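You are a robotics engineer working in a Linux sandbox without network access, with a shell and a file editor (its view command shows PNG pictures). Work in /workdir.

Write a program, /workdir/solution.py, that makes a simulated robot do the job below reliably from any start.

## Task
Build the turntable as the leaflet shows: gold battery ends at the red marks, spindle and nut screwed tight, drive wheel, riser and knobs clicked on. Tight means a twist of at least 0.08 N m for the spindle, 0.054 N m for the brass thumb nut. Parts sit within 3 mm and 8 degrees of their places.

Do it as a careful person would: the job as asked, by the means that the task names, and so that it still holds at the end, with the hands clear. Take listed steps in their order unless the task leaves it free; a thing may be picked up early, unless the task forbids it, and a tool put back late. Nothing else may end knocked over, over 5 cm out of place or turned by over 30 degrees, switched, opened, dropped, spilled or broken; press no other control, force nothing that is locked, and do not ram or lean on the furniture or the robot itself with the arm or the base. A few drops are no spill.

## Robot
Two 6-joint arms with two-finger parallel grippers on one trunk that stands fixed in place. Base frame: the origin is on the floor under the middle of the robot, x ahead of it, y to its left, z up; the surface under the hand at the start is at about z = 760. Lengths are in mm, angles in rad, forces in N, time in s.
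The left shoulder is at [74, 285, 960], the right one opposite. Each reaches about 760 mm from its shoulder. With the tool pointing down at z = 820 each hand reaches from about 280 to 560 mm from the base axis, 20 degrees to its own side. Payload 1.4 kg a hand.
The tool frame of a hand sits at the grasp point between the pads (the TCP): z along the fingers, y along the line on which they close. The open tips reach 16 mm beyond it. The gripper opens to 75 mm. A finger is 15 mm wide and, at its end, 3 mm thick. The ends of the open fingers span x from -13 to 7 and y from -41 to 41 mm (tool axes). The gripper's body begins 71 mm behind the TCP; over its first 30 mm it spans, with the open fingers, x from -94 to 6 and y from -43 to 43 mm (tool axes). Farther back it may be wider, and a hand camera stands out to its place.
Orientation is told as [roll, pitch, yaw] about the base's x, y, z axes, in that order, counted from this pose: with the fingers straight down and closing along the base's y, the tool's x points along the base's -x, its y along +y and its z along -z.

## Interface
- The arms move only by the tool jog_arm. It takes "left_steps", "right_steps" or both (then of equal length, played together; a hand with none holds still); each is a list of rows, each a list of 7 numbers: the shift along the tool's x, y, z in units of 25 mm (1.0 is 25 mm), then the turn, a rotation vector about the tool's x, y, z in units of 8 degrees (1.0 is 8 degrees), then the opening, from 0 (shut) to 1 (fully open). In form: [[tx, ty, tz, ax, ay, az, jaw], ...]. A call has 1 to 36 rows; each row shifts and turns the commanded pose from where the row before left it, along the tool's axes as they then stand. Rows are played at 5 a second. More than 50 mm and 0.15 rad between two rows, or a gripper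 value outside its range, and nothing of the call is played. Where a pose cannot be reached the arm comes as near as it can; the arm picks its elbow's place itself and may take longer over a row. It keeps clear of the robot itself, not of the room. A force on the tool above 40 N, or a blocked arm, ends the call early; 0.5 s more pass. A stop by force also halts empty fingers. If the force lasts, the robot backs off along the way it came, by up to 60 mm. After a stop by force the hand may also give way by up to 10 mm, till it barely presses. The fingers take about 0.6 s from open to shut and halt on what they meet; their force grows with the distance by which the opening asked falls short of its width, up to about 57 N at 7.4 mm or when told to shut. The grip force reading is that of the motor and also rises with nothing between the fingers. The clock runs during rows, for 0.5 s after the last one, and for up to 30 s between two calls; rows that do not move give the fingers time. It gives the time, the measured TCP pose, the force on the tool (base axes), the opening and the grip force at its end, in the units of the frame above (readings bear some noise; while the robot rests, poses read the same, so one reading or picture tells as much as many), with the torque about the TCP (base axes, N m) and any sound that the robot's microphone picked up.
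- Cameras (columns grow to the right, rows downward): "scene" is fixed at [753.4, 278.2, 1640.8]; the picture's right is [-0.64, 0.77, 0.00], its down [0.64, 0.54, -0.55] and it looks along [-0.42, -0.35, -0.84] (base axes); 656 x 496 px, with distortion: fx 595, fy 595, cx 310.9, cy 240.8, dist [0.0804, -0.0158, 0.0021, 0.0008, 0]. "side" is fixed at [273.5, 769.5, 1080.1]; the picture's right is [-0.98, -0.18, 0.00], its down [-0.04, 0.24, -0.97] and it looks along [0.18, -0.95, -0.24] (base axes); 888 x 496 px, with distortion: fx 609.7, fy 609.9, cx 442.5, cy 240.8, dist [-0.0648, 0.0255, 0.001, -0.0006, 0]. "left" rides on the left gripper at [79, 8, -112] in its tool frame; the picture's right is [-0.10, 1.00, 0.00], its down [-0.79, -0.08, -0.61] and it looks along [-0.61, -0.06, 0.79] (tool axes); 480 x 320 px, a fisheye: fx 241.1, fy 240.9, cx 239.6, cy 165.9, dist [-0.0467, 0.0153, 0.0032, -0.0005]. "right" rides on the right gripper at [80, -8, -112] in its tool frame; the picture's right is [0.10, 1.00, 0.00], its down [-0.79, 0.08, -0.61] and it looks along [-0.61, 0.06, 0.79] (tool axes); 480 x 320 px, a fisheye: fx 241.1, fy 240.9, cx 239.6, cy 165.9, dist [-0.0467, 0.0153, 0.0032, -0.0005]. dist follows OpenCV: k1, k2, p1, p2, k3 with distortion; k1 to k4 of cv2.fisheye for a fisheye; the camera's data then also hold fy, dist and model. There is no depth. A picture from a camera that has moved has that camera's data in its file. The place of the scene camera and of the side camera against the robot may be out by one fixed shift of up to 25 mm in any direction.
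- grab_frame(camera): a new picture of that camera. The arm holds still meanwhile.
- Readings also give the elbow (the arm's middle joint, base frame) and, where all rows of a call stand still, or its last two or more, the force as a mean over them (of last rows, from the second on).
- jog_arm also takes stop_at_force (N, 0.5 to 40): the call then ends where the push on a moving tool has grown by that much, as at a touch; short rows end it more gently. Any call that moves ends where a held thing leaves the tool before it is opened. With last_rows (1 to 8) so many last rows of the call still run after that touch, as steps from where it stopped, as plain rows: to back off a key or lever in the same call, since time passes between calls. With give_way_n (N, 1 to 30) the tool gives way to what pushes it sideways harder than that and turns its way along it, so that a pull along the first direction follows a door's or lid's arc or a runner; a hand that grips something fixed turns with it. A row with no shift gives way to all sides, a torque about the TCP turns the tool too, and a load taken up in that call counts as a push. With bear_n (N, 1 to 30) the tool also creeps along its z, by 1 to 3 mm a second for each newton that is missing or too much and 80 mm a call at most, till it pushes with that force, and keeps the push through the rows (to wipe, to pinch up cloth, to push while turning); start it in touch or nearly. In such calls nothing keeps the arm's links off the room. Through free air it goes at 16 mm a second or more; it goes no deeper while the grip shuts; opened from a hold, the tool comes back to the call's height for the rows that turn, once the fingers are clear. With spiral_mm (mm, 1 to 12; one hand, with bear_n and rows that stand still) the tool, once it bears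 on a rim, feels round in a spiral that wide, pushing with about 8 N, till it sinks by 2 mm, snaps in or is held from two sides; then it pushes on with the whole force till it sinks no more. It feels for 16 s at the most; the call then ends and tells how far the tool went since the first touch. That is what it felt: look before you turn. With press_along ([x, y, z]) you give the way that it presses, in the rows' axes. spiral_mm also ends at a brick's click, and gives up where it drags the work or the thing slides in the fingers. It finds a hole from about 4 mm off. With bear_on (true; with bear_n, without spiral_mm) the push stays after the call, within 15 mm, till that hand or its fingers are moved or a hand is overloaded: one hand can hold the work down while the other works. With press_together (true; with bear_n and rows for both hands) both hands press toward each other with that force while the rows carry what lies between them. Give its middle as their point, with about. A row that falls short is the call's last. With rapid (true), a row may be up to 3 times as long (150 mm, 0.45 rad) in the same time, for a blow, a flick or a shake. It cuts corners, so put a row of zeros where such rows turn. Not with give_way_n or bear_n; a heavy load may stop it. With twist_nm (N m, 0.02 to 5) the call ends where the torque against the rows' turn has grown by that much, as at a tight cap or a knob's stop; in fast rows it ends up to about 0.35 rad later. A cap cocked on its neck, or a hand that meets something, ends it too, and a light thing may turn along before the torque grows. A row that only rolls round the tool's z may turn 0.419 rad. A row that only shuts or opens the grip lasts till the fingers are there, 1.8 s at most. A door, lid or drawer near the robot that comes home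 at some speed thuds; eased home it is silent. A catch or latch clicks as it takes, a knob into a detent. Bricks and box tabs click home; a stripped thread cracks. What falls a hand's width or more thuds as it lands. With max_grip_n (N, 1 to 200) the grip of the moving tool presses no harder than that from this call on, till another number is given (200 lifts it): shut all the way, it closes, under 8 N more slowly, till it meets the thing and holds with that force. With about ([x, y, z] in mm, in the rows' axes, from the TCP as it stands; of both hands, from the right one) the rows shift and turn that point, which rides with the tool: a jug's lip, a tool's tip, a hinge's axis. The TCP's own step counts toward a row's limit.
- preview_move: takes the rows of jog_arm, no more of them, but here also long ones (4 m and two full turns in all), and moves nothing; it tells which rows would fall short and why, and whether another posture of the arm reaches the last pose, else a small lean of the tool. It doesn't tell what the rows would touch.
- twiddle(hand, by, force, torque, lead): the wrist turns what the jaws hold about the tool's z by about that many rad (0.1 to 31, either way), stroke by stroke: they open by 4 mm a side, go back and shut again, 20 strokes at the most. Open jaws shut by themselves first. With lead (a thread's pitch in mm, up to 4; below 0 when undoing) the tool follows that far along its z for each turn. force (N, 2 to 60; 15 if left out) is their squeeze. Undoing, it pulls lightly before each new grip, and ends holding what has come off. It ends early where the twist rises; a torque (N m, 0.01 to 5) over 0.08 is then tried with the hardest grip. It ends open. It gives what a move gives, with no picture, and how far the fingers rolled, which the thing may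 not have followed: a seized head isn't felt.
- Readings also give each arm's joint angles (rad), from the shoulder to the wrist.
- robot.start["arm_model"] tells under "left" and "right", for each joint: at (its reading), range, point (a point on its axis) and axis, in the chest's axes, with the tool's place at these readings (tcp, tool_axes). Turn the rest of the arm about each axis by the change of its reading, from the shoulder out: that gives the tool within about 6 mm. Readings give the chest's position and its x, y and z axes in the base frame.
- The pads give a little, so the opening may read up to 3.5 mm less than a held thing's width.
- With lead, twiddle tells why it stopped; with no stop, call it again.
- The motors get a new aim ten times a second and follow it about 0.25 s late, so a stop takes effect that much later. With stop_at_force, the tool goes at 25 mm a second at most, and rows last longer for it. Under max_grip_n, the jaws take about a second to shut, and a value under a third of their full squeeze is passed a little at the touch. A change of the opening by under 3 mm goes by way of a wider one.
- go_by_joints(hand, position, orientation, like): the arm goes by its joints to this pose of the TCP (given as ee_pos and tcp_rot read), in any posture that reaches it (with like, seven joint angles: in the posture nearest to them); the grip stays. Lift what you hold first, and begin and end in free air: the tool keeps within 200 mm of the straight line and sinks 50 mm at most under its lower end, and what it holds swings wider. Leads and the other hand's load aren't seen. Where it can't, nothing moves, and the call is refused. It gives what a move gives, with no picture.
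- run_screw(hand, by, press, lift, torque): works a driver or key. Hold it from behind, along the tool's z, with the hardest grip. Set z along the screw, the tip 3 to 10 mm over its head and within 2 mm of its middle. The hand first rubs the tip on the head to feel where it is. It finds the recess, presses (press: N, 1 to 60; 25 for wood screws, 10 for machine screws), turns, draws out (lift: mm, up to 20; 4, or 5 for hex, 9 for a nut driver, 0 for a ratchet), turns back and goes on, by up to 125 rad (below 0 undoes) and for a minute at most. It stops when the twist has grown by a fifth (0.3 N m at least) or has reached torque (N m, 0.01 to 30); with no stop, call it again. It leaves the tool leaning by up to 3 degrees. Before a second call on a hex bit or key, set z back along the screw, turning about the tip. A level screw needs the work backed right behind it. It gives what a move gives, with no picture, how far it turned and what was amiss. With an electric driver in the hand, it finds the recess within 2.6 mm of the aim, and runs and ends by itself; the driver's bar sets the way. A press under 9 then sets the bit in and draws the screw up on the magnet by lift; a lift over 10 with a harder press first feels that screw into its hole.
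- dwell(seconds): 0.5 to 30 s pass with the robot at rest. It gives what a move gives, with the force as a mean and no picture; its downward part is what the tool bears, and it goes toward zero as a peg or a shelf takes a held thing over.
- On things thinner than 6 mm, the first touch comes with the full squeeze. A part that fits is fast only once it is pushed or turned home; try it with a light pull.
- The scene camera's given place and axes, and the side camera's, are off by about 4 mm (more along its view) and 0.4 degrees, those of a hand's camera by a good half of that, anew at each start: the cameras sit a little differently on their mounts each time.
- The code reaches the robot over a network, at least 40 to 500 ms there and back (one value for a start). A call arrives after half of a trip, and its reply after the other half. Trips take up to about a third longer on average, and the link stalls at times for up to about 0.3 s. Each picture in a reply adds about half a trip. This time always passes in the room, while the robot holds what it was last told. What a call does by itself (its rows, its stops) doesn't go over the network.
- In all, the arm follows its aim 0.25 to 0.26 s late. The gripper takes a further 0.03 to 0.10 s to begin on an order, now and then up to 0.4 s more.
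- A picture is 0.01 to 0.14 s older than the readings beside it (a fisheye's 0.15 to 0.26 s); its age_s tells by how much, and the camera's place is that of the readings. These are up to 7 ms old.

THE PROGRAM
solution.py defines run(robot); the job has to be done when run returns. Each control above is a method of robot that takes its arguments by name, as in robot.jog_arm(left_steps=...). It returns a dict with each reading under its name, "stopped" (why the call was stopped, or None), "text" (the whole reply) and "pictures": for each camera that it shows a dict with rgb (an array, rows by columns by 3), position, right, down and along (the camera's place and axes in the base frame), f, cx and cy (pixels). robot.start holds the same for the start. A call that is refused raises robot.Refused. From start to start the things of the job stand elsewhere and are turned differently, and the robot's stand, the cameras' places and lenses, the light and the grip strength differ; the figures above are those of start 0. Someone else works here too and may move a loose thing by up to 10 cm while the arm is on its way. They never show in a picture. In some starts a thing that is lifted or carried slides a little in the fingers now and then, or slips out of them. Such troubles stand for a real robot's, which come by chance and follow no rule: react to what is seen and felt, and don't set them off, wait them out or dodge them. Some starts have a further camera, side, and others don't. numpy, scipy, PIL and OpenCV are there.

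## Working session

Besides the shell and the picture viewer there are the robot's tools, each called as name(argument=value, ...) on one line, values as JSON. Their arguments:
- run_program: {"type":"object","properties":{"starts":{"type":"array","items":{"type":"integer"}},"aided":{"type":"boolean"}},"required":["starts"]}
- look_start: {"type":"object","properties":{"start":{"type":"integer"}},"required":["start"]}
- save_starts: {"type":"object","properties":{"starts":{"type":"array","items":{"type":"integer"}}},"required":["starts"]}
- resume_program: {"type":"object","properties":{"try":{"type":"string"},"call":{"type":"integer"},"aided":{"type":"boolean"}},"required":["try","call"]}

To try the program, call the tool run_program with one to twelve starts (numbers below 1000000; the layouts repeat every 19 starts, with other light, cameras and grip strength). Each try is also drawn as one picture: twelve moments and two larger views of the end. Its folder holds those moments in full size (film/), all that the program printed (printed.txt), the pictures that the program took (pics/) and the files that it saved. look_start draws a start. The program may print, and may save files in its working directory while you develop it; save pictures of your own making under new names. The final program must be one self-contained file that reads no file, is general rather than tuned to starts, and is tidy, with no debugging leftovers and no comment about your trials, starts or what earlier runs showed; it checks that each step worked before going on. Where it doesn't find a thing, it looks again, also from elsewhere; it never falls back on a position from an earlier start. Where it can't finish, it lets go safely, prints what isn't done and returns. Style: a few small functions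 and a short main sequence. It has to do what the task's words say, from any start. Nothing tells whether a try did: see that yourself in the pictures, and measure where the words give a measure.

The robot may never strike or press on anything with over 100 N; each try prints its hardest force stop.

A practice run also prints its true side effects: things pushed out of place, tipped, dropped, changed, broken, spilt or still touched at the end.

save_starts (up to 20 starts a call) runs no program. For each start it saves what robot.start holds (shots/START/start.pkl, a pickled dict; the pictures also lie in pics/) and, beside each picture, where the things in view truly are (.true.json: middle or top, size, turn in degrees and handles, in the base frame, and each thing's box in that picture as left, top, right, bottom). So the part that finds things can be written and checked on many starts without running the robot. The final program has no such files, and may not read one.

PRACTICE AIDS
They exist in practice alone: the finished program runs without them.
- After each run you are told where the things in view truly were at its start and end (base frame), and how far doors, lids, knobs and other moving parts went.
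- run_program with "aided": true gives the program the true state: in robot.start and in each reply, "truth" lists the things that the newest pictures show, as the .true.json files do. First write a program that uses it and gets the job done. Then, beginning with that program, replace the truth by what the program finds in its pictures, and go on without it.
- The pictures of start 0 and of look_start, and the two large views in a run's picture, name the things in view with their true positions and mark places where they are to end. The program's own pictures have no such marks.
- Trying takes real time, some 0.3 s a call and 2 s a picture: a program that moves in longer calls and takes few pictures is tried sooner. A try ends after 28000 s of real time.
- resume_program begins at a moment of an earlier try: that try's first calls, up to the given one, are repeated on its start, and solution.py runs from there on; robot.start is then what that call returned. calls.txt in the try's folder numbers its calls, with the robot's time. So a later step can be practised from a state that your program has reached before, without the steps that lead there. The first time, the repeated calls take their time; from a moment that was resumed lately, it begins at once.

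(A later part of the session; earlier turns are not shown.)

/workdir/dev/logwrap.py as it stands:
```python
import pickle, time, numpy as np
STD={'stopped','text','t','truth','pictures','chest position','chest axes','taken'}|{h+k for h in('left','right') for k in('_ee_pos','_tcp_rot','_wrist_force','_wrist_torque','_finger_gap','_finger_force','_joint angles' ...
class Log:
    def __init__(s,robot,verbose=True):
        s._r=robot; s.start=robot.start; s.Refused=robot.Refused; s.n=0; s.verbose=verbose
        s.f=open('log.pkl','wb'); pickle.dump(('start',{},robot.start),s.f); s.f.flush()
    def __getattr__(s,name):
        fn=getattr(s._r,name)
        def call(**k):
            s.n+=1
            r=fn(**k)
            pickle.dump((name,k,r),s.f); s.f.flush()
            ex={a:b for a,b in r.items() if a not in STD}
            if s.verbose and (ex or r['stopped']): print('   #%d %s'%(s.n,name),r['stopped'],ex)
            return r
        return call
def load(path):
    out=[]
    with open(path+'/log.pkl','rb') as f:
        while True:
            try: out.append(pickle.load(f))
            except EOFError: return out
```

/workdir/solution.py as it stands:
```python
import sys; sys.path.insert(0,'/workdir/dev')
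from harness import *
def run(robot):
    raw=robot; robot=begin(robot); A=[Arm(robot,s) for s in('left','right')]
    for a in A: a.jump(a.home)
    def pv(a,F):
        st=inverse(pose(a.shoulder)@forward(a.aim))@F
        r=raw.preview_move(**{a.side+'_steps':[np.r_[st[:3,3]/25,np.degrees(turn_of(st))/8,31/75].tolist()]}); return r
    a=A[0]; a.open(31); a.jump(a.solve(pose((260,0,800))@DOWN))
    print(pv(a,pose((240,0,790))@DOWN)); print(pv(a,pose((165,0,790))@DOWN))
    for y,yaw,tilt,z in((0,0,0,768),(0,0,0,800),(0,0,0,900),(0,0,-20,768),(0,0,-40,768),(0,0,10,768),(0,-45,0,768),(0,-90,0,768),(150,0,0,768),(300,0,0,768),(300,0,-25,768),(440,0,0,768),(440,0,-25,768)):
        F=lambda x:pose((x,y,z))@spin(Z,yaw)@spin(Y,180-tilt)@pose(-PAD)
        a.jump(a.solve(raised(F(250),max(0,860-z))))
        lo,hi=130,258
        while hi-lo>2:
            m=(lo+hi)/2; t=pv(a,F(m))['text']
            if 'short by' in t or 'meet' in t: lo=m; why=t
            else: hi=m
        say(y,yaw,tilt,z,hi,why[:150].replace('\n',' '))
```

```bash
cd /workdir; cat src/c_kit.py src/d_arm.py
```

```text
from b_vision import *


# ---------------------------------------------------------------- the kit

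TABLE_TOP, MAT_TOP, FLOOR = 760, 9, 19
MAT_HALF = np.array([118.5, 348, 0])
LYING, DOWN = spin(Y, 90), spin(Y, 180)
TIP, PAD, OPEN = 16, 12 * Z, 75
ROLLER_STANDS = [pose((81.5, y, 22.5)) @ LYING for y in (-142, -198, -254, -310)]
BATTERY_STANDS = [pose((-72.7, y, 18.7)) @ LYING for y in (-141, -193)]
SPINDLE_STAND = pose((7.4, -252, 11))


def forks(frame, foot, top, apart, colour):
    """The two notched uprights that carry a roller's axle."""
    return [box(span(x, 2.6), ys, zs, colour, frame) for x in (apart, -apart) for ys, zs in
            (((-5.8, 5.8), (foot, top - 5.5)), ((2.7, 5.8), (top - 5.5, top)), ((-5.8, -2.7), (top - 5.5, top)))]


def cradle(x, y, foot, top, apart, colour):
    """The four ribs that hold a battery."""
    return [box(span(x + along, 5.5), span(y + aside, 2.6), (foot, top), colour)
            for along in (18, -18) for aside in (apart, -apart)]


def make_room(frame):
    """The table and the leaflet's easel behind the mat."""
    easel = [(x + 0.55 * z, y, z) for x in (150, 300) for y in (-340, 340) for z in (0, 330)]
    return Thing("room", [box((-300, 300), (-600, 600), (-30, 0), TABLE), Block(easel, WHITE)], frame)


def make_stand():
    """The beam that carries the arms and their feet, from the point between the shoulders."""
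    feet = [Tube(50, -98, 50, BLACK, y=y) for y in (300, -300)]
    return Thing("stand", [box((-100, 100), (-440, 440), (-180, -98), BLACK), *feet])


def make_mat(frame):
    solids = [box((-118.3, 116.9), span(0.4, 694.8), (8, MAT_TOP), GREEN),
              box((-118.9, 117.5), span(0.4, 696), (0, 8), WOOD),
              box(span(7.7, 12), span(-312, 47), (MAT_TOP, 18), WOOD),
              Tube(7.9, MAT_TOP, 22, WOOD, 4.1, *SPINDLE_STAND[:2, 3])]
    solids += [Tube(6, MAT_TOP, 17, WOOD, x=-92.2, y=y) for y in (140, 195)]
    for stand in ROLLER_STANDS:
        solids += forks(pose(stand[:3, 3] * (1, 1, 0)), MAT_TOP, 27, 7.5, WOOD)
    for stand in BATTERY_STANDS:
        solids += cradle(*stand[:2, 3], MAT_TOP, 17, 10, WOOD)
    return Thing("mat", solids, frame)


def make_base(frame):
    solids = [Tube(85.8, 14.1, 28.9, WHITE, 82.8), Tube(83.8, 15, FLOOR, WHITE),
              box((-120, -84), (-47.9, 47.9), (14.1, 27.6), WHITE),
              Tube(10.7, FLOOR, 30.5, BRASS, 5), Tube(15.3, FLOOR, 24.8, BLACK, 12.4, x=60),
              box(span(-50, 9.6), span(0, 47.4), (FLOOR, 26.2), BLACK)]
    for side in (1, -1):
        solids += [Tube(5.3, FLOOR, FLOOR + 0.1, RED, x=-19 * side, y=54 * side),
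                   Tube(2.7, 27.6, 38.1, STEEL, x=-101, y=24 * side), *cradle(0, 36 * side, FLOOR, 26.4, 9, BLACK)]
        solids += [box(span(x, 1), span(36 * side, 10), (FLOOR, 33.5), WHITE) for x in (26.2, -26.2)]
    for angle in (45, 135, 225, 315):
        solids += forks(spin(Z, angle) @ pose(58 * X), FLOOR, 39.8, 7.1, BLACK)
    return Thing("base", solids, frame)


class Part(Thing):
    """A part, built round its own z, with its `site` on the base and the `depth` by which it goes in there.

    It is gripped across `width`: a part that stands with the fingertips down to `grip` over its foot,
    a part that lies (`grip` is None) at its middle. It is pushed home with `push` N or screwed to `twist` N m."""

    def __init__(self, name, solids, site, depth, width, grip=None, stand=None, push=4, twist=None):
        super().__init__(name, solids, None)
        self.site, self.depth, self.width, self.stand, self.push, self.twist = site, depth, width, stand, push, twist
        self.points, self.attitude = np.vstack([solid.points for solid in solids]), np.eye(4)
        turns = [spin(Z, angle) for angle in range(0, 360, 10)]
        grips = [self.grip_at(grip, angle) for angle in range(-180, 180, 5)]
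        if name == "roller":
            turns += [turn @ DOWN for turn in turns]
        if name == "board":
            turns, grips = turns[:1], grips + [spin(Z, 180) @ each for each in grips]
        self.holds = np.array(turns) @ np.array(grips)[:, None]

    def grip_at(self, grip, angle):
        """The tool's pose on the part when it is tilted by this angle about the line between its pads."""
        aside = np.clip((45 - (45 - angle) % 90) / 11, -2.3, 2.3)
        tool = spin(Y, 180 - angle) @ pose(-PAD - aside * X)
        if grip is None:
            return tool
        corners = apply(tool, [(-6, 0, TIP), (6.5, 0, TIP)])[:, 2]
        return raised(tool, grip - corners.min() if abs(angle) <= 90 else self.points[:, 2].max() - grip - corners.max())

    def attitudes(self):
        """The poses in which the part can rest on a flat ground, with its middle over the origin."""
        middle = (self.points[:, 2].min() + self.points[:, 2].max()) / 2 * Z
        tilts = [spin(Y, angle) @ pose(-middle) for angle in range(-1, 182)]
        heights = [-apply(tilt, self.points)[:, 2].min() for tilt in tilts]
        return [raised(tilts[i], heights[i]) for i in range(1, 182) if heights[i] < min(heights[i - 1], heights[i + 1])]


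def make_parts():
    """The parts in the leaflet's order."""
    roller = [Tube(10.8, -4.1, 4.1, ORANGE), Tube(1.6, -13, 13, STEEL)]
    battery = [Tube(6.7, -24.2, 10.6, BLACK), Tube(6.7, 10.6, 24.2, BRASS)]
    board = [box(span(0, 1.6), span(0, 39.6), (0, 25.6), PINE), box((-4.2, 0), (-13.2, -4.8), (10, 21.5), BLUE),
             box((-2.4, 0), (3.5, 15), (11.2, 19.8), BLACK), box((-0.9, 0), (-17.3, 17.3), (0, 6), GILT)]
    motor = [Tube(11.7, 1.3, 5, RED), Tube(10.5, 0, 2, RED), Tube(11.7, 5, 15.6, STEEL), Tube(11.7, 15.6, 15.7, POLISH), Tube(1.3, 15.6, 25, STEEL)]
    wheel = [Tube(14.6, 0, 9.4, BLACK), Tube(9.9, 8, 9.5, YELLOW)]
    spindle = [Tube(10, 10.7, 20.9, STEEL), Tube(10, 20.9, 21, POLISH), Tube(3.9, 0, 60, STEEL)]
    bearing = [Tube(10.8, 0, 7, STEEL, 4), Tube(9, 6, 7.1, RED, 6)]
    platter = [Tube(78.7, 0, 13.6, SLATE), Tube(19.6, 13.6, 25.6, BLACK, 4.2)]
    riser = [Tube(24.5, 0, 35, WHITE), Tube(21.9, 30, 35.1, SLATE)]
    return [*(Part("roller", roller, spin(Z, angle) @ pose((58, 0, 37)) @ LYING, 14, 22, stand=stand)
              for angle, stand in zip((45, 135, 315, 225), ROLLER_STANDS)),
            *(Part("battery", battery, spin(Z, angle) @ pose((0, -36, 26)) @ LYING, 14.5, 14, stand=stand, push=8)
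              for angle, stand in zip((180, 0), BATTERY_STANDS)),
            Part("board", board, pose((-50, 0, 20)), 7, 40, 12, pose((7.5, -312, 11)), push=8),
            Part("motor", motor, pose((60, 0, FLOOR)), 6, 24, 8, push=8),
            Part("wheel", wheel, pose((60, 0, 36)), 8, 30, 2, push=15),
            Part("spindle", spindle, pose(20 * Z), 11, 8, 38, twist=0.08),
            Part("bearing", bearing, pose(41 * Z), 39, 22, 0.5, pose((-92.2, 140, 17))),
            Part("platter", platter, pose(38.4 * Z), 33, 40, 16),
            Part("washer", [Tube(9.8, 0, 4, BLUE, 4)], pose(64.2 * Z), 16, 20, 0.5, pose((-92.2, 195, 17))),
            Part("nut", [Tube(11.9, 0, 12, BRASS, 4.2)], pose(68 * Z), 12, 24, 3, twist=0.054),
            *(Part("knob", [Tube(9.3, 0, 15, GREY)], pose((-101, y, 28)), 10, 19, 4, push=15) for y in (24, -24)),
            Part("riser", riser, pose(52 * Z), 12, 49, 18, push=15)]
from c_kit import *


# ---------------------------------------------------------------- the arms

AXES = np.array([Z, Y, Y, Y, X, Z])
LINKS = np.array([(20, 0, 0), (0, 0, 264), (245, 0, 60), (0, 0, -74), (0, 0, 0), (-44, 0, -166.3)])
LOWEST, HIGHEST = np.radians([(-100, -15, -68, -175, -85, -115), (100, 115, 70, -5, 85, 115)])
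STIFFNESS = np.array([80, 80, 80, 10, 10, 10]) * 1000.0
LAG = np.radians([0.44, 0.76, 0.47, 0.35, 0.38, 0.4])
BACKLASH, WINDUP = np.radians([0.12, 0, 0, 0, 0.04, 0.04]), np.array([0.1, 0.09, 0.04, 0.05, 0.05, 0.05])
TRIMMERS = [1, 3, 4]


def forward(joints):
    """The tool's pose, from the shoulder."""
    frame = np.eye(4)
    for axis, link, angle in zip(AXES, LINKS, joints):
        frame = frame @ pose(turn=axis * angle)
        frame[:3, 3] += frame[:3, :3] @ link
    return frame @ DOWN


def backward(frames):
    """The joint angles for tool poses from the shoulder; the elbow is stretched for those too far away."""
    axes = frames[..., :3, :3] @ DOWN[:3, :3]
    x, y, z = np.moveaxis(frames[..., :3, 3] - axes @ LINKS[5], -1, 0)
    heading = np.arctan2(y, x)
    turned = (axes[..., 0, :] + 1j * axes[..., 1, :]) * np.exp(-1j * heading)[..., None]
    pitch = np.arctan2(turned.real[..., 2], axes[..., 2, 2])
    wrist = z + 1j * (np.hypot(x, y) - LINKS[0, 0]) - LINKS[3, 2] * np.exp(1j * pitch)
    upper, fore = LINKS[1, 2], LINKS[2, 2] + 1j * LINKS[2, 0]
    bend = np.arccos(np.clip((abs(wrist) ** 2 - upper ** 2 - abs(fore) ** 2) / (2 * upper * abs(fore)), -1, 1))
    shoulder, elbow = np.angle(wrist / (upper + abs(fore) * np.exp(1j * bend))), bend - np.angle(fore)
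    return np.stack([heading, shoulder, elbow, pitch - shoulder - elbow, -np.arcsin(turned.imag[..., 2].clip(-1, 1)),
                     np.arctan2(turned.imag[..., 0], turned.imag[..., 1])], -1)


def rates(function, values):
    """The twist of a pose for a unit change in each of the values that it depends on."""
    frame = function(values)
    return np.transpose([twist_between(frame, function(values + step)) for step in np.eye(len(values)) * 1e-5]) / 1e-5


def strides(start, end, stride):
    """Into how many rows a move between two poses is to be cut."""
    twist = twist_between(start, end)
    return int(max(np.linalg.norm(twist[:3]) / stride, np.linalg.norm(twist[3:]) / 0.135)) + 1


@functools.cache
def make_hand(gap, body=False):
    """The gripper at this opening, in the tool's axes: what its own camera sees of it, or its body with the camera."""
    cuts = [(TIP, 5.7, -6, 0, 2.7), (-8, 6.8, -25, 0.7, 6.5), (-18, 6.9, -33.5, 1.2, 9.5),
            (-45, 7.1, -58.5, 2.6, 20.7), (-62, 7.3, -78, 3.5, 26.5)]
    solids = [box((-100, 10), span(0, max(gap + 54, 84)), (-72, -62), BLACK), box((-94, 10), (-43, 43), (-100, -72), BLACK)]
    if body:
        solids += [Tube(32, -200, -100, BLACK, x=-44), box((-14, 70), (-12, 12), (-128, -116), BLACK),
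                   Block([(x, y, z) for x, z in ((70, -122), (88, -104), (106, -122), (88, -140)) for y in (-21, 21)], BLACK)]
    else:
        solids += [Block([(x, side * (gap / 2 + y), z) for z, front, back, inner, outer in pair
                          for x in (front, back) for y in (inner, outer)], BLACK)
                   for side in (1, -1) for pair in zip(cuts, cuts[1:])]
    return Thing("hand", solids)


class Mishap(Exception):
    """A step did not go as it should."""


class Arm:
    """One arm. Its readings are off; `error` holds what its camera has shown about that: for each joint
    an offset, a play that changes as it moves and a sag that grows with its angle, and the shoulder's shift."""

    PLAY = np.radians([0.08, 0.08, 0.1, 0.2, 0.2, 0.2])

    def __init__(self, robot, side):
        self.robot, self.side, self.sign = robot, side, 1 if side == "left" else -1
        self.shoulder = np.add(robot.start["chest position"], (60, 300 * self.sign, 0))
        self.home = backward(pose((215, 120 * self.sign, 70)) @ DOWN)
        self.error, self.heard = np.zeros(21), ""
        self.doubt = np.diag(np.r_[np.radians([3, 1, 1, 4, 4, 4]), self.PLAY, [0.003] * 3, 0.02, 0.02, 0.003, 35, 35, 12] ** 2)
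        self.note(robot.start)
        self.seen_at, self.opening = self.joints, OPEN
        self.mount = self.told_mount = inverse(self.frame) @ Picture(robot.start["pictures"][side]).told
        self.mount_twists = []

    def note(self, reply, aim=None):
        """Take in the readings. They come from the motors, which lead the joints where they pull toward an aim."""
        turn = Rotation.from_euler("xyz", reply[f"{self.side}_tcp_rot"]).as_matrix()
        motors = backward(pose(reply[f"{self.side}_ee_pos"] - self.shoulder, turn) @ DOWN)
        self.aim = motors if aim is None else aim
        self.joints = motors - WINDUP * (self.aim - motors) - BACKLASH * np.tanh((self.aim - motors) / np.radians(0.18))
        self.gap, self.reply = reply[f"{self.side}_finger_gap"], reply
        self.heard += str(reply.get("heard", ""))

    # Where the tool truly is.

    @staticmethod
    def gearing(error):
        leverage = np.eye(6)
        leverage[2, 1] = leverage[3, 1:3] = 1
        return np.eye(6) + error[12:18, None] * leverage

    def tool(self, joints, error=None):
        error = self.error if error is None else error
        return pose(self.shoulder + error[18:]) @ forward(self.gearing(error) @ joints + error[:6] + error[6:12])

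    @property
    def frame(self):
        return self.tool(self.joints)

    def solve(self, frames):
        joints = backward(pose(-self.shoulder - self.error[18:]) @ frames)
        return (joints - self.error[:6] - self.error[6:12]) @ np.linalg.inv(self.gearing(self.error)).T

    def strain(self, frames):
        """How near to the ends of their ranges the joints come at these tool poses; infinite beyond them."""
        joints = self.solve(frames)
        slack = np.degrees(np.minimum(joints - LOWEST, HIGHEST - joints).min(-1))
        elbow = np.degrees(joints[..., 2] - LOWEST[2]) + 8
        return np.where(slack > 2, (15 / slack.clip(1)) ** 2 + (40 / elbow.clip(1)) ** 2, np.inf)

    # The hand's camera.

    def fit_mount(self, data):
        """Find how the camera sits on its mount from where it sees the fingers."""
        picture, hand = Picture(data), make_hand(round(self.gap))
        picture.frame, picture.blind[215:] = self.told_mount, 1
        shifts = shifts_within(8, 8, 8, 2)
        picture.frame = inverse(shifts[Edges(picture, [hand], spacing=4).scores(shifts, 1.5).argmax()]) @ picture.frame
        edges = Edges(picture, [hand])
        edges.align({picture: doubt(2, 0.2)}, (4, 3, 2))
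        if edges.share() > 0.6:
            self.mount_twists.append(twist_between(self.told_mount, picture.frame))
            self.mount = nudged(self.told_mount, np.median(self.mount_twists, axis=0))

    def picture(self):
        """A new picture, with the covariance of the pose it is believed to be taken from."""
        data = self.robot.grab_frame(camera=self.side)["pictures"][self.side]
        if self.opening == OPEN and len(self.mount_twists) < 7:
            self.fit_mount(data)
        picture = Picture(data)
        picture.frame = self.mount
        picture.cover(make_hand(round(self.gap)))
        kept = np.ones(21)
        kept[6:12] = 0.8 * np.exp(-2 * np.linalg.norm(self.joints - self.seen_at))
        self.error, self.doubt, self.seen_at = self.error * kept, self.doubt * np.outer(kept, kept), self.joints
        self.doubt[6:12, 6:12] += np.diag(self.PLAY ** 2 * (1 - kept[6] ** 2))
        picture.frame = self.frame @ self.mount
        self.slopes = rates(lambda error: self.tool(self.joints, error) @ self.mount, self.error)
        return picture, self.slopes @ self.doubt @ self.slopes.T

    def learn(self, camera, before, after):
        """Take in that the last picture put the camera there and narrowed its covariance."""
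        gain = self.doubt @ self.slopes.T @ np.linalg.inv(before)
        self.doubt = self.doubt - gain @ (before - after) @ gain.T
        for _ in range(3):
            self.error = self.error + gain @ twist_between(self.frame @ self.mount, camera)

    # Moving.

    def jump(self, joints):
        """Go by the joints to an aim that does not depend on the earlier ones."""
        frame = pose(self.shoulder) @ forward(joints) @ DOWN
        self.note(self.robot.go_by_joints(hand=self.side, position=frame[:3, 3].tolist(),
                                          orientation=Rotation.from_matrix(frame[:3, :3]).as_euler("xyz").tolist(),
                                          like=self.reply[f"{self.side}_joint angles"]), joints)

    def play(self, path, **options):
        """Aim at each of these joint angles in turn, five a second, with more in between where they are far apart."""
        aims = [self.aim]
        for aim in np.clip(path, LOWEST - 0.05, HIGHEST + 0.05):
            aims += list(np.linspace(aims[-1], aim, 1 + strides(forward(aims[-1]), forward(aim), 40))[1:])
        steps = [inverse(forward(start)) @ forward(end) for start, end in zip(aims, aims[1:])]
        rows = [np.r_[step[:3, 3] / 25, np.degrees(turn_of(step)) / 8, self.opening / OPEN].tolist() for step in steps]
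        for first in range(0, len(rows), 36):
            reply = self.robot.jog_arm(**{f"{self.side}_steps": rows[first:first + 36]}, **options)
            trouble = reply["stopped"] or next((key for key in reply if "out of reach" in key), None)
            self.note(reply, None if trouble else aims[-1])
            if trouble:
                self.jump(self.joints)
                raise Mishap(trouble)

    def follow(self, path, force=0, **options):
        """Take the joints along a path, each aimed ahead by the lag that its friction causes, pushing down with a force."""
        aims = path + LAG * np.clip(np.diff([self.joints, *path], axis=0) / np.radians(0.1), -1, 1)
        self.play(aims + [self.bend(joints, force) for joints in path] if force else aims, **options)

    def line(self, start, end, stride=8):
        """Joint angles along the straight line between two tool poses."""
        parts = np.linspace(0, 1, 1 + strides(start, end, stride))[1:]
        return self.solve(np.array([nudged(start, part * twist_between(start, end)) for part in parts]))

    def glide(self, frame, stride=8):
        self.follow(self.line(self.frame, frame, stride))

    def levers(self, point, joints=None):
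        """How far a point of the tool moves for a unit turn of each joint."""
        return rates(lambda angles: self.tool(angles) @ pose(point), self.joints if joints is None else joints)[:3]

    def bend(self, joints, force):
        """How far the aim must lie beyond the joints for the pads to push straight down with this force."""
        return -force * self.levers(PAD, joints)[2] / STIFFNESS

    def settle(self, frame, point, upright, level):
        """Trim the shoulder and the wrist till a point of the tool is within so many mm of where `frame` has it."""
        stuck = np.zeros(6)
        for _ in range(7):
            levers, step, before = self.levers(point)[:, TRIMMERS], np.zeros(6), self.joints
            turns = np.linalg.solve(levers, apply(frame, point) - apply(self.frame, point))
            step[TRIMMERS] = turns * (abs(turns) * np.linalg.norm(levers, axis=0) > (upright, level, level))
            if not step.any() or stuck.max() > 3:
                return
            stuck *= np.sign(step) == np.sign(self.aim - before)
            self.jump(np.where(step, before + step + np.sign(step) * LAG * (1 + 0.4 * stuck), self.aim))
            stuck += (self.joints - before) * np.sign(step) < abs(step) / 2

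    def press(self, force):
        """Push straight down with this force from where the tool rests, and let up again."""
        rest, bend = self.joints, self.bend(self.joints, force)
        self.play(rest + np.outer([0.25, 0.5, 0.75, 1, 1, 1], bend))
        self.play(self.joints + np.outer([0.5, 0], bend))

    def open(self, gap):
        self.opening = min(gap, OPEN)
        self.play([self.aim], max_grip_n=200)

    def shut(self, force):
        self.opening = 0
        self.play([self.aim], max_grip_n=force)
```

```bash
cd /workdir; cat src/e_bench.py src/f_plan.py
```

```text
from d_arm import *


# ---------------------------------------------------------------- finding things

SLIDING = doubt((1, 1, 0), (0, 0, 1))


def guess_mat(pictures):
    """The mat's rough pose: a green rectangle with the base on its middle."""
    cell, corner = 6, np.array([0, -800, TABLE_TOP + MAT_TOP])
    ground = corner + cell * np.stack([*np.indices((160, 267)), np.zeros((160, 267))], -1)
    votes = 0
    for picture in pictures:
        pixels = picture.pixels(ground)
        red, green, blue = np.moveaxis(picture.sample(pixels), -1, 0)
        clear = picture.shows(pixels) & (green > 50)
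        votes = votes + np.where((green > 1.15 * red) & (green > 1.05 * blue), 1, -0.5) * clear
    best = 0, None
    for angle in sorted(range(-40, 41, 4), key=abs):
        x, y = np.moveaxis((np.stack(np.indices((91, 141)), -1) - (45, 70)) * cell @ spin(Z, angle)[:2, :2], -1, 0)
        shape = 2.0 * ((abs(x) < 118) & (abs(y) < 348) & (np.hypot(x - 17, y) > 86)) - ((abs(x) < 150) & (abs(y) < 400))
        _, score, _, (column, row) = cv2.minMaxLoc(cv2.filter2D(votes, -1, shape, borderType=cv2.BORDER_CONSTANT))
        if score > best[0]:
            best = score, pose(ground[row, column] - MAT_TOP * Z) @ spin(Z, angle)
    return best[1]


class Bench:
    """What is known of the table: the arms, the mat, the base and the parts."""

    def __init__(self, robot, mat_frame):
        self.arms = [Arm(robot, side) for side in ("left", "right")]
        self.mat, self.base = make_mat(mat_frame), make_base(mat_frame @ pose(16.6 * X))
        self.room, self.stand = make_room(mat_frame), make_stand()
        self.parts = make_parts()
        for part in self.parts:
            if part.stand is not None:
                part.carrier, part.local = self.mat, part.stand

    def things(self, *but):
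        """All whose place is known and that is in no hand."""
        return [thing for thing in (self.mat, self.base, *self.parts)
                if thing.local is not None and thing.carrier not in self.arms and thing not in but]

    def obstacles(self, *but):
        left, right = (arm.shoulder + arm.error[18:] for arm in self.arms)
        self.stand.frame = pose((left + right) / 2, Z * np.arctan2(right[0] - left[0], left[1] - right[1]))
        return [self.room, self.stand, *self.things(*but)]

    def loads(self, arm):
        return [part for part in self.parts if part.carrier is arm]

    def look(self, arm):
        """A picture from the hand's camera, placed by the kit that it shows; corrects the arm and the base."""
        picture, before = arm.picture()
        camera, base = picture.frame, self.base.frame
        for picture.frame, self.base.frame in self.guesses(picture):
            Edges(picture, self.things(), self.loads(arm), 5).align({picture: 4 * before, self.base: 9 * SLIDING}, (9, 6, 4))
            edges = Edges(picture, self.things(), self.loads(arm))
            after = edges.align({picture: before, self.base: SLIDING})[picture]
            if edges.share() > 0.42 and (edges.share(self.base) > 0.55 or edges.carried_by(self.base).sum() < 150):
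                arm.learn(picture.frame, before, after)
                if edges.carried_by(self.base).sum() < 150:
                    self.base.frame = base
                return picture
        picture.frame, self.base.frame = camera, base
        raise Mishap("the kit is not where the picture should show it")

    def guesses(self, picture):
        """Where the camera and the base may be: as believed, or else with one moved so that the edges match best."""
        camera, base = picture.frame, self.base.frame
        yield camera, base
        picture.frame, self.base.frame = camera, base
        slides = base @ np.vstack([shifts_within(30, 30, 0, 3) @ spin(Z, angle) for angle in range(-30, 31, 3)]) @ inverse(base)
        slides = slides[np.argsort(-Edges(picture, [self.base], self.things(), 9).scores(slides, 2.5))]
        turns = camera @ poses(0, np.radians(shifts_within(15, 15, 7, 1)[:, :3, 3] * (1, 1, 2))) @ inverse(camera)
        turns = turns[np.argsort(-Edges(picture, self.things(), spacing=9).scores(turns, 2.5))]
        for turn, slide in zip(turns[:6], slides):
            yield inverse(turn) @ camera, base
            yield camera, slide @ base

    def resting(self, part, attitude, places):
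        """The part's poses at these places in the mat's axes: on the mat, beside it or leaning on its edge."""
        outward = (places - np.clip(places, -MAT_HALF, MAT_HALF)) * (1, 1, 0)
        beyond, radius = np.linalg.norm(outward, axis=1, keepdims=True), part.width / 2
        lean = MAT_TOP / (beyond + radius) * (beyond < radius - 1)
        return self.mat.frame @ poses(places * (1, 1, 0) + Z * lean * radius, np.cross(Z, unit(outward)) * lean) @ attitude

    def spot(self, picture, part):
        """Find just where a part rests that should be in the picture."""
        if part.carrier is None:
            place = apply(inverse(self.mat.frame), part.frame[:3, 3]) - part.attitude[:3, 3]
            round_part = part.attitude[2, 2] ** 2 > 0.99
            attitudes = [spin(Z, angle) @ part.attitude for angle in ([0] if round_part else range(-30, 31, 10))]
            _, part.frame, part.attitude = max((self.match(picture, part, attitude, place, 12, 1.2, 1.2)
                                                for attitude in attitudes), key=lambda match: match[0])
        edges = Edges(picture, [part], self.things(part), 1)
        edges.align({part: SLIDING}, (3, 2))
        return edges.share()

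    def match(self, picture, part, attitude, place, reach, step, blur):
        """The best score and pose of a part that rests in this attitude near a place."""
        frames = self.resting(part, attitude, place + shifts_within(reach, reach, 0, step)[:, :3, 3])
        ghost = Thing(part.name, part.solids, frames[len(frames) // 2])
        scores = Edges(picture, [ghost], self.things(part)).scores(frames @ inverse(ghost.frame), blur)
        return scores.max(), frames[scores.argmax()], attitude

    def spot_in_hand(self, picture, part):
        """Find whether a held part has slid down between the pads or turned about them."""
        tool, believed = part.carrier.frame, part.frame
        ways = np.array([np.r_[2 * Z, 0, 0, 0],
                         np.r_[np.cross(tool[:3, 1], believed[:3, 3] - apply(tool, PAD)), tool[:3, 1]] / 20])
        shares = []
        for freedom, reaches in ((0, (2,)), (1, (7, 4)), (1, (3, 2))):
            edges = Edges(picture, [part], self.things(), 1)
            edges.align({part: freedom * ways.T @ ways}, reaches)
            shares.append(edges.share())
        if shares[-1] < shares[0] + 0.2:
            part.frame = believed
        return max(shares)
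from e_bench import *


# ---------------------------------------------------------------- planning

HOVER, MARGIN, EASY = 28, 12, 9


def effort(arm, tools, lift=0):
    """How awkward the arm finds these tool poses and the same ones lifted; infinite where it cannot take them."""
    tilt = np.degrees(np.arccos(-tools[..., 2, 2].clip(-1, 1)))
    cost, down = np.full(tilt.shape, np.inf, np.float32), tilt < 62
    cost[down] = 1 + (tilt[down] / 25) ** 2 + 0.8 * arm.strain(tools[down]) + 0.2 * arm.strain(raised(tools[down], lift))
    return cost


def crowding(tool, gap, obstacles):
    """The cost of the hand's nearness to other things; infinite where it would meet them."""
    fingers = clearance(make_hand(gap), tool, obstacles, 5)
    body = clearance(make_hand(gap, True), tool, obstacles, 18) - 5
    return 2 / (fingers + 0.2) + 8 / body - 1 if min(fingers, body) > 0 else np.inf


def cheapest_route(bench, part, stops):
    """The cheapest way to take a part from the first stop to the second, set down at others between where that helps.

    Gives the cost, and for the first leg the arm, the stop where it ends and the holds at both of its ends."""
    lifts = [HOVER, HOVER + part.depth] + [HOVER] * len(stops)
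    costs = np.array([np.vstack([effort(arm, stop @ part.holds, lift) for arm in bench.arms]) for stop, lift in zip(stops, lifts)])
    if part.twist:
        costs[1] += 60 / (costs[1] < EASY).sum(1, keepdims=True).clip(1)
    checked, obstacles, grips = set(), bench.obstacles(part), len(part.holds)
    graph = np.zeros((len(stops) + 2 * grips,) * 2)
    while True:
        graph[:len(stops), len(stops):] = costs.min(2)
        total, after = dijkstra(graph, False, 1, True)
        if np.isinf(total[0]):
            return np.inf, None, None, None, None
        stop, visits = 0, []
        while stop != 1:
            grip, ends = after[stop] - len(stops), (stop, after[after[stop]])
            visits += [(end, grip, costs[end, grip].argmin()) for end in ends]
            stop = ends[1]
        holds = [part.holds[grip % grips, turn] for _, grip, turn in visits]
        if checked.issuperset(visits):
            return total[0], bench.arms[visits[0][1] // grips], visits[1][0], *holds[:2]
        for visit, hold in zip(visits, holds):
            if visit not in checked:
                gap = part.width + (MARGIN // 2 if visit[0] == 1 else MARGIN)
                costs[visit] += crowding(stops[visit[0]] @ hold, gap, obstacles)
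        checked.update(visits)


def free_places(bench, part):
    """Places on the mat near the base where there is room to set the part down."""
    places = sorted(shifts_within(90, 300, 0, 30)[:, :3, 3], key=np.linalg.norm)
    room = Thing("room", [Tube(max(part.radii) + 12, MAT_TOP + 2, 60, GREY)])
    free = (place for place in places if clearance(room, bench.mat.frame @ pose(place), bench.things(part), 1) > 0)
    return np.array(list(itertools.islice(free, 24)))


def plan_leg(bench, part):
    """The arm that takes the part next, its hold on it, the thing that the part goes to and its pose on that."""
    stops = [part.frame, bench.base.frame @ part.site]
    cost, arm, end, hold, last_hold = cheapest_route(bench, part, stops)
    if cost > 20:
        places = free_places(bench, part)
        for attitude in part.attitudes():
            if abs(attitude[2, 2] - part.site[2, 2]) < 0.1 or (abs(attitude[2, 2]) < 0.2 and part.frame[2, 2] < 0.5):
                for angle in range(0, 360, 360 if attitude[2, 2] > 0.9 else 45):
                    stops += list(bench.resting(part, spin(Z, angle) @ attitude, places))
        cost, arm, end, hold, last_hold = cheapest_route(bench, part, stops[:2 if part.name == "board" else None])
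    if np.isinf(cost):
        raise Mishap("no hand can take it to its place")
    target = bench.base if end == 1 else bench.mat
    return arm, hold, target, inverse(target.frame) @ stops[end] @ last_hold @ inverse(hold)


def room_at(bench, arm, tool, obstacles, enough):
    """How near the hand and its load come to anything with the tool at this pose."""
    gap = round(max(arm.gap, arm.opening))
    for thing in (make_hand(gap), make_hand(gap, True), *bench.loads(arm)):
        enough = clearance(thing, tool @ thing.local, obstacles, enough)
    return enough


def travel(bench, arm, frame):
    """Take the tool to a pose on the flattest arch that keeps the hand and its load clear."""
    obstacles, joints, ways = bench.obstacles(), arm.solve(frame), []
    count = max(strides(arm.frame, frame, 22), int(abs(joints - arm.joints).max() / 0.12) + 1)
    direct = np.array([arm.tool(each) for each in np.linspace(arm.joints, joints, count + 1)])
    arch = np.minimum(1, 0.4 + np.minimum(np.arange(count + 1), np.arange(count, -1, -1)) / 5)
    for up, ahead in ((0, 0), (20, 0), (45, 0), (45, -50), (45, 50), (90, 0), (90, 80), (150, 0)):
        path = np.clip(arm.solve(poses(np.outer(arch, (ahead, 0, up)), 0 * direct[:, 0, :3]) @ direct), LOWEST, HIGHEST)
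        room = 12
        for each in path[1:-1]:
            room = room_at(bench, arm, arm.tool(each), obstacles, room)
        ways.append((room, [*path, joints] if up else path[1:]))
        if room == 12:
            break
    arm.follow(np.array(max(ways, key=lambda way: way[0])[1]))
```

```bash
cd /workdir; cat src/g_work.py; cat dev/harness.py; cat runs/012_start0/solution.py; cat dev/ed.py
```

```text
from f_plan import *


# ---------------------------------------------------------------- handling

def pick(bench, arm, part, hold):
    arm.opening = part.width + MARGIN
    travel(bench, arm, raised(part.frame @ hold, HOVER))
    if bench.spot(bench.look(arm), part) < 0.1:
        raise Mishap("it is not where it was seen")
    arm.glide(raised(part.frame @ hold, 1))
    arm.settle(part.frame @ hold, PAD, 1.0, 0.9)
    arm.shut(25)
    if abs(arm.gap - part.width + 1.5) > 4:
        raise Mishap("the fingers missed it")
    bench.spot(bench.look(arm), part)
    part.ride_on(arm)
    part.local = nudged(inverse(hold), twist_between(inverse(hold), part.local) * (1, 0, 1, 0, 1, 0))
    arm.glide(raised(arm.frame, HOVER))


def approach(arm, part, frame):
    """Bring the held part to 3 mm over a pose, from where the shoulder alone lowers it onto that."""
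    tool, foot = frame @ inverse(part.local), part.local[:3, 3]
    joints = arm.solve(tool)
    joints[1] += 4 / arm.levers(foot)[2, 1]
    arm.glide(arm.tool(joints))
    arm.settle(arm.tool(joints), foot, 1.5, 2)


def dip(arm, part, mouth):
    """Lower the held part through the mouth of its site; gives where it gets to from there."""
    tool, foot = mouth @ inverse(part.local), part.local[:3, 3]
    arm.settle(tool, foot, np.inf, 0.45)
    entered = arm.joints - np.eye(6)[1] * ((part.frame - mouth)[2, 3] + 1.5) / arm.levers(foot)[2, 1]
    onward = arm.line(tool, raised(tool, -3.5), 2) - arm.solve(tool)
    arm.follow(np.vstack([np.linspace(arm.joints, entered, 4)[1:], entered + onward]))
    return (part.frame - mouth)[:3, 3]


def sink(arm, part, frame):
    """Lower the held part straight down to a pose, or as far as it goes freely; gives the height that is left."""
    left, aim = (part.frame - frame)[2, 3], np.inf
    while 0 < aim and 1 < left < aim + 4:
        aim = max(left - 14, -2)
        arm.glide(raised(arm.frame, aim - left), 4)
        left = (part.frame - frame)[2, 3]
    return left


def insert(bench, arm, part, seat):
    """Take the held part into its site. Where it meets the rim, try where the way in is then most likely."""
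    travel(bench, arm, raised(bench.base.frame @ seat @ inverse(part.local), part.depth + 16))
    bench.spot_in_hand(bench.look(arm), part)
    offsets = shifts_within(3, 3, 0, 0.25)
    chances = np.exp(-(offsets[:, :3, 3] ** 2).sum(1) / 3)
    for attempt in range(10):
        approach(arm, part, raised(bench.base.frame @ seat, part.depth))
        bench.spot_in_hand(bench.look(arm), part)
        offset = offsets[chances.argmax()]
        reached = dip(arm, part, offset @ raised(bench.base.frame @ seat, part.depth)) + offset[:3, 3]
        note("DIP", part, attempt, offset[:2, 3], reached)
        if reached[2] < (-1.2 if part.name == "nut" else -2.2):
            left = 0 if part.twist else sink(arm, part, bench.base.frame @ seat)
            note("SUNK", left)
            if left < 5 or attempt > 2:
                return
        chances *= 1 - 0.7 * np.exp(-((offsets[:, :2, 3] - reached[:2]) ** 2).sum(1) / 2)
        height = (part.frame - bench.base.frame @ seat)[2, 3]
        arm.glide(raised(arm.frame, part.depth + 4 - height))
    raise Mishap("it does not go in")


def set_down(bench, arm, part, frame):
    travel(bench, arm, raised(frame @ inverse(part.local), 16))
    bench.spot_in_hand(bench.look(arm), part)
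    arm.glide(raised(frame @ inverse(part.local), -1.5), 4)


def swing(bench, arm, part, tool):
    """The first and last turn about the part's axis, in degrees and clockwise, that the tool can go through."""
    obstacles, angles = bench.obstacles(part), [0]
    for step in (10, -10) * 18:
        angle = max(angles) + step if step > 0 else min(angles) + step
        if len(angles) < 19 and effort(arm, tool(angle)) < EASY and crowding(tool(angle), part.width + MARGIN, obstacles) < 2:
            angles.append(angle)
    return max(angles), min(angles)


def screw(bench, arm, part, seat):
    hold, angle, height = inverse(part.local), 0, (part.frame - bench.base.frame @ seat)[2, 3]

    def tool(angle):
        return raised(bench.base.frame @ seat, height) @ spin(Z, angle) @ hold

    def arc(start, end):
        return arm.solve(np.array([tool(each) for each in np.linspace(start, end, 2 + int(abs(end - start) / 7.3))]))

    first, last = swing(bench, arm, part, tool)
    note("swing", first, last, height)
    tight = 0
    for stroke in range(40):
        path = arc(angle, last)
        try:
            arm.follow(np.vstack([path, path[-1:], path[-1:]]), 4, twist_nm=1.5 * part.twist * (1 + tight / 2))
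        except Mishap:
            tight += 1
        reached = np.degrees(turn_of(arm.frame @ inverse(tool(last)))[2]) + last
        note("STROKE", stroke, reached, height, (arm.frame - tool(reached))[:3, 3], arm.reply[arm.side + "_wrist_torque"][2], arm.force, np.degrees(arm.aim - arm.joints))
        height = max(0, height - (angle - reached) / 360 * 1.25)
        arm.open(part.width + MARGIN + 4)
        arm.follow(arc(reached, first))
        part.carrier, part.local = bench.base, raised(seat, height)
        bench.look(arm)
        truth(bench, arm, part)
        arm.settle(tool(first), PAD, 1.5, 1.5)
        arm.shut(25 if part.name == "spindle" else 10)
        angle = first
        if tight > 3:
            return


def truth(*what):
    pass


def release(bench, arm, part, target, seat):
    arm.open(part.width + MARGIN / 2)
    if target is bench.base:
        part.carrier, part.local = target, seat
    else:
        part.carrier, part.local = None, target.frame @ seat
        part.attitude = pose((seat[2, 3] - MAT_TOP) * Z, seat[:3, :3])
    arm.glide(raised(arm.frame, HOVER))
    return bench.spot(bench.look(arm), part)


def fit(bench, part):
    while part.carrier is not bench.base:
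        arm, hold, target, seat = plan_leg(bench, part)
        for other in bench.arms:
            if other is not arm and abs(other.joints - other.home).max() > 0.1:
                travel(bench, other, other.tool(other.home))
        pick(bench, arm, part, hold)
        if target is bench.base:
            insert(bench, arm, part, seat)
            arm.press(part.push)
            note("PRESSED", (part.frame - bench.base.frame @ seat)[:3, 3])
            if part.twist:
                screw(bench, arm, part, seat)
        else:
            set_down(bench, arm, part, target.frame @ seat)
        release(bench, arm, part, target, seat)


def note(*what):
    pass
"""dev only: logging hooks, state snapshots"""
import os
for k in('OMP_NUM_THREADS','OPENBLAS_NUM_THREADS'): os.environ[k]='1'
from dv import *
import logwrap,traceback
import g_work,f_plan,e_bench,d_arm
from g_work import *
cv2.setNumThreads(1)
class H: robot=None; bench=None; out=None; states=None
def say(*a):
    t=' '.join(x.name if isinstance(x,Thing) else '%.2f'%x if isinstance(x,(float,np.floating)) else np.array2string(x,precision=1,suppress_small=True,separator=',').replace(' ','') if isinstance(x,np.ndarray) else str(x) for x in a)
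    print('#%d'%getattr(H.robot,'n',0),t,file=H.out,flush=True)
g_work.note=say
ARM=('error','doubt','aim','seen_at','opening','mount','told_mount','mount_twists','joints','gap')
def dump(B):
    car=[None,B.mat,B.base,*B.arms]
    return dict(arms=[{k:getattr(a,k) for k in ARM} for a in B.arms],
      things=[(t.local,car.index(t.carrier),getattr(t,'attitude',None)) for t in(B.mat,B.base,B.room,*B.parts)])
def restore(B,S):
    car=[None,B.mat,B.base,*B.arms]
    for a,d in zip(B.arms,S['arms']): a.__dict__.update(pickle.loads(pickle.dumps(d)))
    for t,(l,c,at) in zip((B.mat,B.base,B.room,*B.parts),S['things']): t.local,t.carrier,t.attitude=l,car[c],at
def snap(tag,part=None):
    if H.states: pickle.dump((H.robot.n,tag,part and H.bench.parts.index(part),dump(H.bench)),H.states); H.states.flush()
def states(run):
    out=[]
    with open(rundir(run)+'/states.pkl','rb') as f:
        while True:
            try: out.append(pickle.load(f))
            except EOFError: return out
def rundir(run): return run if os.path.isdir(run) else glob.glob('/workdir/runs/*'+run)[0]
def deg(t): return t*[1,1,1,57.3,57.3,57.3]
class Log(logwrap.Log):
    def __getattr__(s,name):
        fn=getattr(s._r,name)
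        def call(**k):
            s.n+=1; r=fn(**k); s.t=r.get('t',getattr(s,'t',0)) if 't' in r else s.__dict__.get('t',0)
            slim=dict(r)
            if 'pictures' in r: slim['pictures']={c:{**p,'rgb':cv2.imencode('.png',np.asarray(p['rgb']))[1]} for c,p in r['pictures'].items()}
            pickle.dump((name,k,slim),s.f); s.f.flush()
            if r.get('truth'): s.truth=r['truth']
            ex={a:b for a,b in r.items() if a not in logwrap.STD}
            if ex: say('  !',*(('%s: %s'%x).replace('; the commanded pose is now the measured one','').replace(', approached as far as the arm can','') for x in ex.items()))
            return r
        return call
def unpack(r): return {**r,'pictures':{c:{**p,'rgb':cv2.imdecode(p['rgb'],1)} for c,p in r['pictures'].items()}}
def hook(owner,name,after=None,before=None):
    fn=getattr(owner,name)
    def w(*a,**k):
        x=before(*a) if before else None
        try: r=fn(*a,**k)
        except Mishap as m:
            if not hasattr(m,'said'): m.said=1; say('  MISHAP in',name,m)
            raise
        if after: after(x,r,*a)
        return r
    setattr(owner,name,w)
    for m in(g_work,f_plan):
        if getattr(m,name,None) is fn: setattr(m,name,w)
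def _init(x,r,B,*a): H.bench=B
hook(Bench,'__init__',_init)
def _al(x,r,e,*a): H.edges=e
hook(Edges,'align',_al)
def _base(B): F=inverse(B.mat.frame)@B.base.frame; return np.r_[F[:2,3]-(16.6,0),np.degrees(turn_of(F)[2])]
hook(Bench,'look',lambda x,r,B,a:say('  look',a.side[0],H.edges.share(),len(H.edges.owner),deg(twist_between(x[1],a.frame)),'base',_base(B)),lambda B,a:(snap('look'+a.side[0]),a.frame))
hook(Bench,'spot',lambda x,r,B,p,t:say('  spot',r,len(H.edges.owner),deg(twist_between(x[1],t.frame))),lambda B,p,t:(snap('spot',t),t.frame))
def _free(B,p,t):
    snap('inhand',t); f=t.frame
    for re in((6,3),(3,2)): e=Edges(p,[t],B.things(),1); e.align({t:doubt(2,3)},re)
    d=deg(twist_between(f,t.frame)); t.frame=f; return f,d
hook(Bench,'spot_in_hand',lambda x,r,B,p,t:say('  inhand',r,len(H.edges.owner),deg(twist_between(x[0],t.frame)),'free',x[1]),_free)
hook(Arm,'settle',lambda x,r,a,f,p,*_:say('  settle',H.robot.n-x,apply(a.frame,p)-apply(f,p)),lambda *a:H.robot.n)
hook(Arm,'shut',lambda x,r,a,f:say('  shut',a.gap,a.reply[a.side+'_finger_force'],deg(twist_between(x,a.frame))),lambda a,f:a.frame)
hook(Arm,'press',lambda x,r,a,f:say('  press',f,deg(twist_between(x,a.frame))),lambda a,f:a.frame)
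hook(f_plan,'plan_leg',lambda x,r,B,p:say('PLAN',p,B.parts.index(p),r[0].side,ang(p.frame@r[1]),r[2],ang(r[2].frame@r[3]@r[1]),'t=%.0f'%H.robot.t),lambda B,p:snap('plan',p))
def _truth(x,r,B,arm,p,*a):
    T=[t for t in H.robot.__dict__.get('truth',[]) if NAMES.get(t['name'])==p.name]
    if T and hasattr(H,'M'):
        c=apply(H.M@inverse(B.mat.frame)@p.frame,(p.points[:,2].min()+p.points[:,2].max())/2*Z); t=min(T,key=lambda t:np.linalg.norm(t['centre']-c))
        say('  TRUTH',np.array(t['centre'])-c,t['yaw'],t['tilt'],t['foot_top_z'])
hook(g_work,'release',_truth); g_work.truth=lambda *a:_truth(0,0,*a)
def begin(robot):
    H.robot=Log(robot); H.robot.t=0; H.out=open('notes.txt','w'); H.states=open('states.pkl','wb'); return H.robot
def track(run,nd=12):
    """per call: (n, name, side, aim, joints, reply, kwargs)"""
    L=load(rundir(run)); out=[]
    class R: start=L[0][2]
    A={s:Arm(R,s) for s in('left','right')}; cmd={s:forward(a.joints) for s,a in A.items()}
    for n,(name,k,r) in enumerate(L):
        if name=='go_by_joints':
            s=k['hand']; cmd[s]=pose(k['position']-A[s].shoulder,Rotation.from_euler('xyz',k['orientation']).as_matrix())@DOWN; A[s].note(r); q=A[s].joints
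        elif name=='jog_arm':
            s='left' if 'left_steps' in k else 'right'
            for row in np.round(k[s+"_steps"],nd): cmd[s]=cmd[s]@pose(np.array(row[:3])*25,np.radians(row[3:6])*8)
            A[s].note(r); q=A[s].joints
        elif name=='grab_frame' and k['camera'] in A:
            s=k['camera']; q=backward(pose(-A[s].shoulder)@Picture(unpack(r)['pictures'][s]).told@inverse(A[s].told_mount))
        else: out.append((n,name,None,None,None,r,k)); continue
        out.append((n,name,s,backward(cmd[s]),q,r,k))
    return out
def show(run,a,b):
    T=track(run)
    for i in range(a,b+1):
        n,name,s,aim,q,r,k=T[i]
        if s: print(n,name[:4],'%.2f'%r.get('t',0),'aim-q',np.degrees(aim-q),'dq',np.degrees(q-T[i-1][4]),np.round(r.get(s+'_mean force',r.get(s+'_wrist_force',0)),1),r.get(s+'_wrist_torque',''))
class Replay:
    def __init__(s,run):
        s.L=load(rundir(run)); s.S=states(run); s.start=s.L[0][2]; s.n=0; H.robot=s; H.out=sys.stdout; s.B=Bench(s,np.eye(4))
    def grab_frame(s,camera): return unpack(s.L[s.n][2])
    def at(s,n):
        """redo the look of call n; returns arm, picture"""
        st=[x for x in s.S if x[0]==n-1 and x[1].startswith('look')][-1]; restore(s.B,st[3]); s.n=n; a=s.B.arms[st[1][-1]=='r']
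        try: return a,s.B.look(a)
        except Mishap: restore(s.B,st[3]); return a,a.picture()[0]
    def after(s,n): return [(x[1],s.B.parts[x[2]]) for x in s.S if x[0]==n and x[1] in('spot','inhand')]
def tag(im,t): im=np.ascontiguousarray(im); cv2.putText(im,str(t),(4,16),0,.55,(255,255,0),1); return im
def rectify(p,F,u,v,ur,vr,o=(0,0,0),sc=12,gain=1.6):
    """view of the plane o+a*u+b*v of frame F with a 5 mm grid"""
    a,b=np.meshgrid(np.arange(*ur,1/sc),np.arange(vr[1],vr[0],-1/sc))
    im=(p.sample(p.pixels(apply(F,np.add(o,a[...,None]*u+b[...,None]*v))),p.rgb)*gain).clip(0,255).astype(np.uint8)
    for x in range(-100,100,5):
        for y in range(-100,100,5): cv2.circle(im,(round((x-ur[0])*sc),round((vr[1]-y)*sc)),2 if x==0 or y==0 else 1,(255,0,0) if x==0 or y==0 else (255,255,255),-1)
    return im

def first(run):
    with open(rundir(run)+'/log.pkl','rb') as f: return pickle.load(f)[2]
def resume(robot,run,n):
    """bench as it was after call n of an earlier run"""
    robot=begin(robot); now=robot.start; robot.start=first(run); robot.n=n; B=Bench(robot,np.eye(4))
    restore(B,[x for x in states(run) if x[0]==n][-1][3]); H.M=truemat(shot(int(run.split('start')[1])%19)[1])
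    for a in B.arms:
        if a.side+'_joint angles' in now: a.reply=now
    robot.f=open('log.pkl','wb'); pickle.dump(('start',{},robot.start),robot.f)
    for i in range(n): pickle.dump(('skip',{},{}),robot.f)
    return robot,B
import sys; sys.path.insert(0,'/workdir/dev')
from harness import *
def run(robot):
    robot=begin(robot); T=shot(int(os.getcwd().split('start')[1])%19)[1]; H.M=truemat(T)
    B=Bench(robot,H.M); from_truth(B,T)
    for a in B.arms: a.jump(a.home)
    for a in B.arms:
        for y in(300,200,100):
            travel(B,a,pose((min(H.M[0,3]-60,380),np.clip(H.M[1,3]*a.sign+y,20,600)*a.sign,930))@spin(Z,-a.sign*20)@DOWN); B.look(a)
        travel(B,a,a.tool(a.home))
    for p in B.parts:
        if p.local is None: continue
        if p.stand is None and p.name!='knob':
            T=[t for t in robot.grab_frame(camera='scene')['truth'] if NAMES[t['name']]==p.name]
            from_truth(B,T,H.M)
        try: fit(B,p)
        except Mishap as m:
            print(p.name,m); a=p.carrier
            if a in B.arms:
                a.open(p.width+8); a.glide(raised(a.frame,40))
            p.carrier=p.local=None
            if p.name in('spindle','platter'): break
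    print('cpu',time.process_time())
"""tiny edit helpers"""
import glob
def _f(k): return glob.glob('/workdir/src/%s_*.py'%k)[0] if len(k)==1 else '/workdir/'+k
def rep(k,old,new):
    s=open(_f(k)).read(); assert s.count(old)==1,(k,s.count(old),old); open(_f(k),'w').write(s.replace(old,new))
def fn(k,name,new):
    """replace a whole def/class by name"""
    import ast
    s=open(_f(k)).read(); N=[n for n in ast.walk(ast.parse(s)) if isinstance(n,(ast.FunctionDef,ast.ClassDef)) and n.name==name]; assert len(N)==1,(name,len(N))
    L=s.split('\n'); n=N[0]; a=min([n.lineno]+[d.lineno for d in n.decorator_list])-1; b=n.end_lineno
    if not new.strip():
        while b<len(L) and not L[b].strip(): b+=1
    L[a:b]=new.strip('\n').split('\n') if new.strip() else []; open(_f(k),'w').write('\n'.join(L))
```

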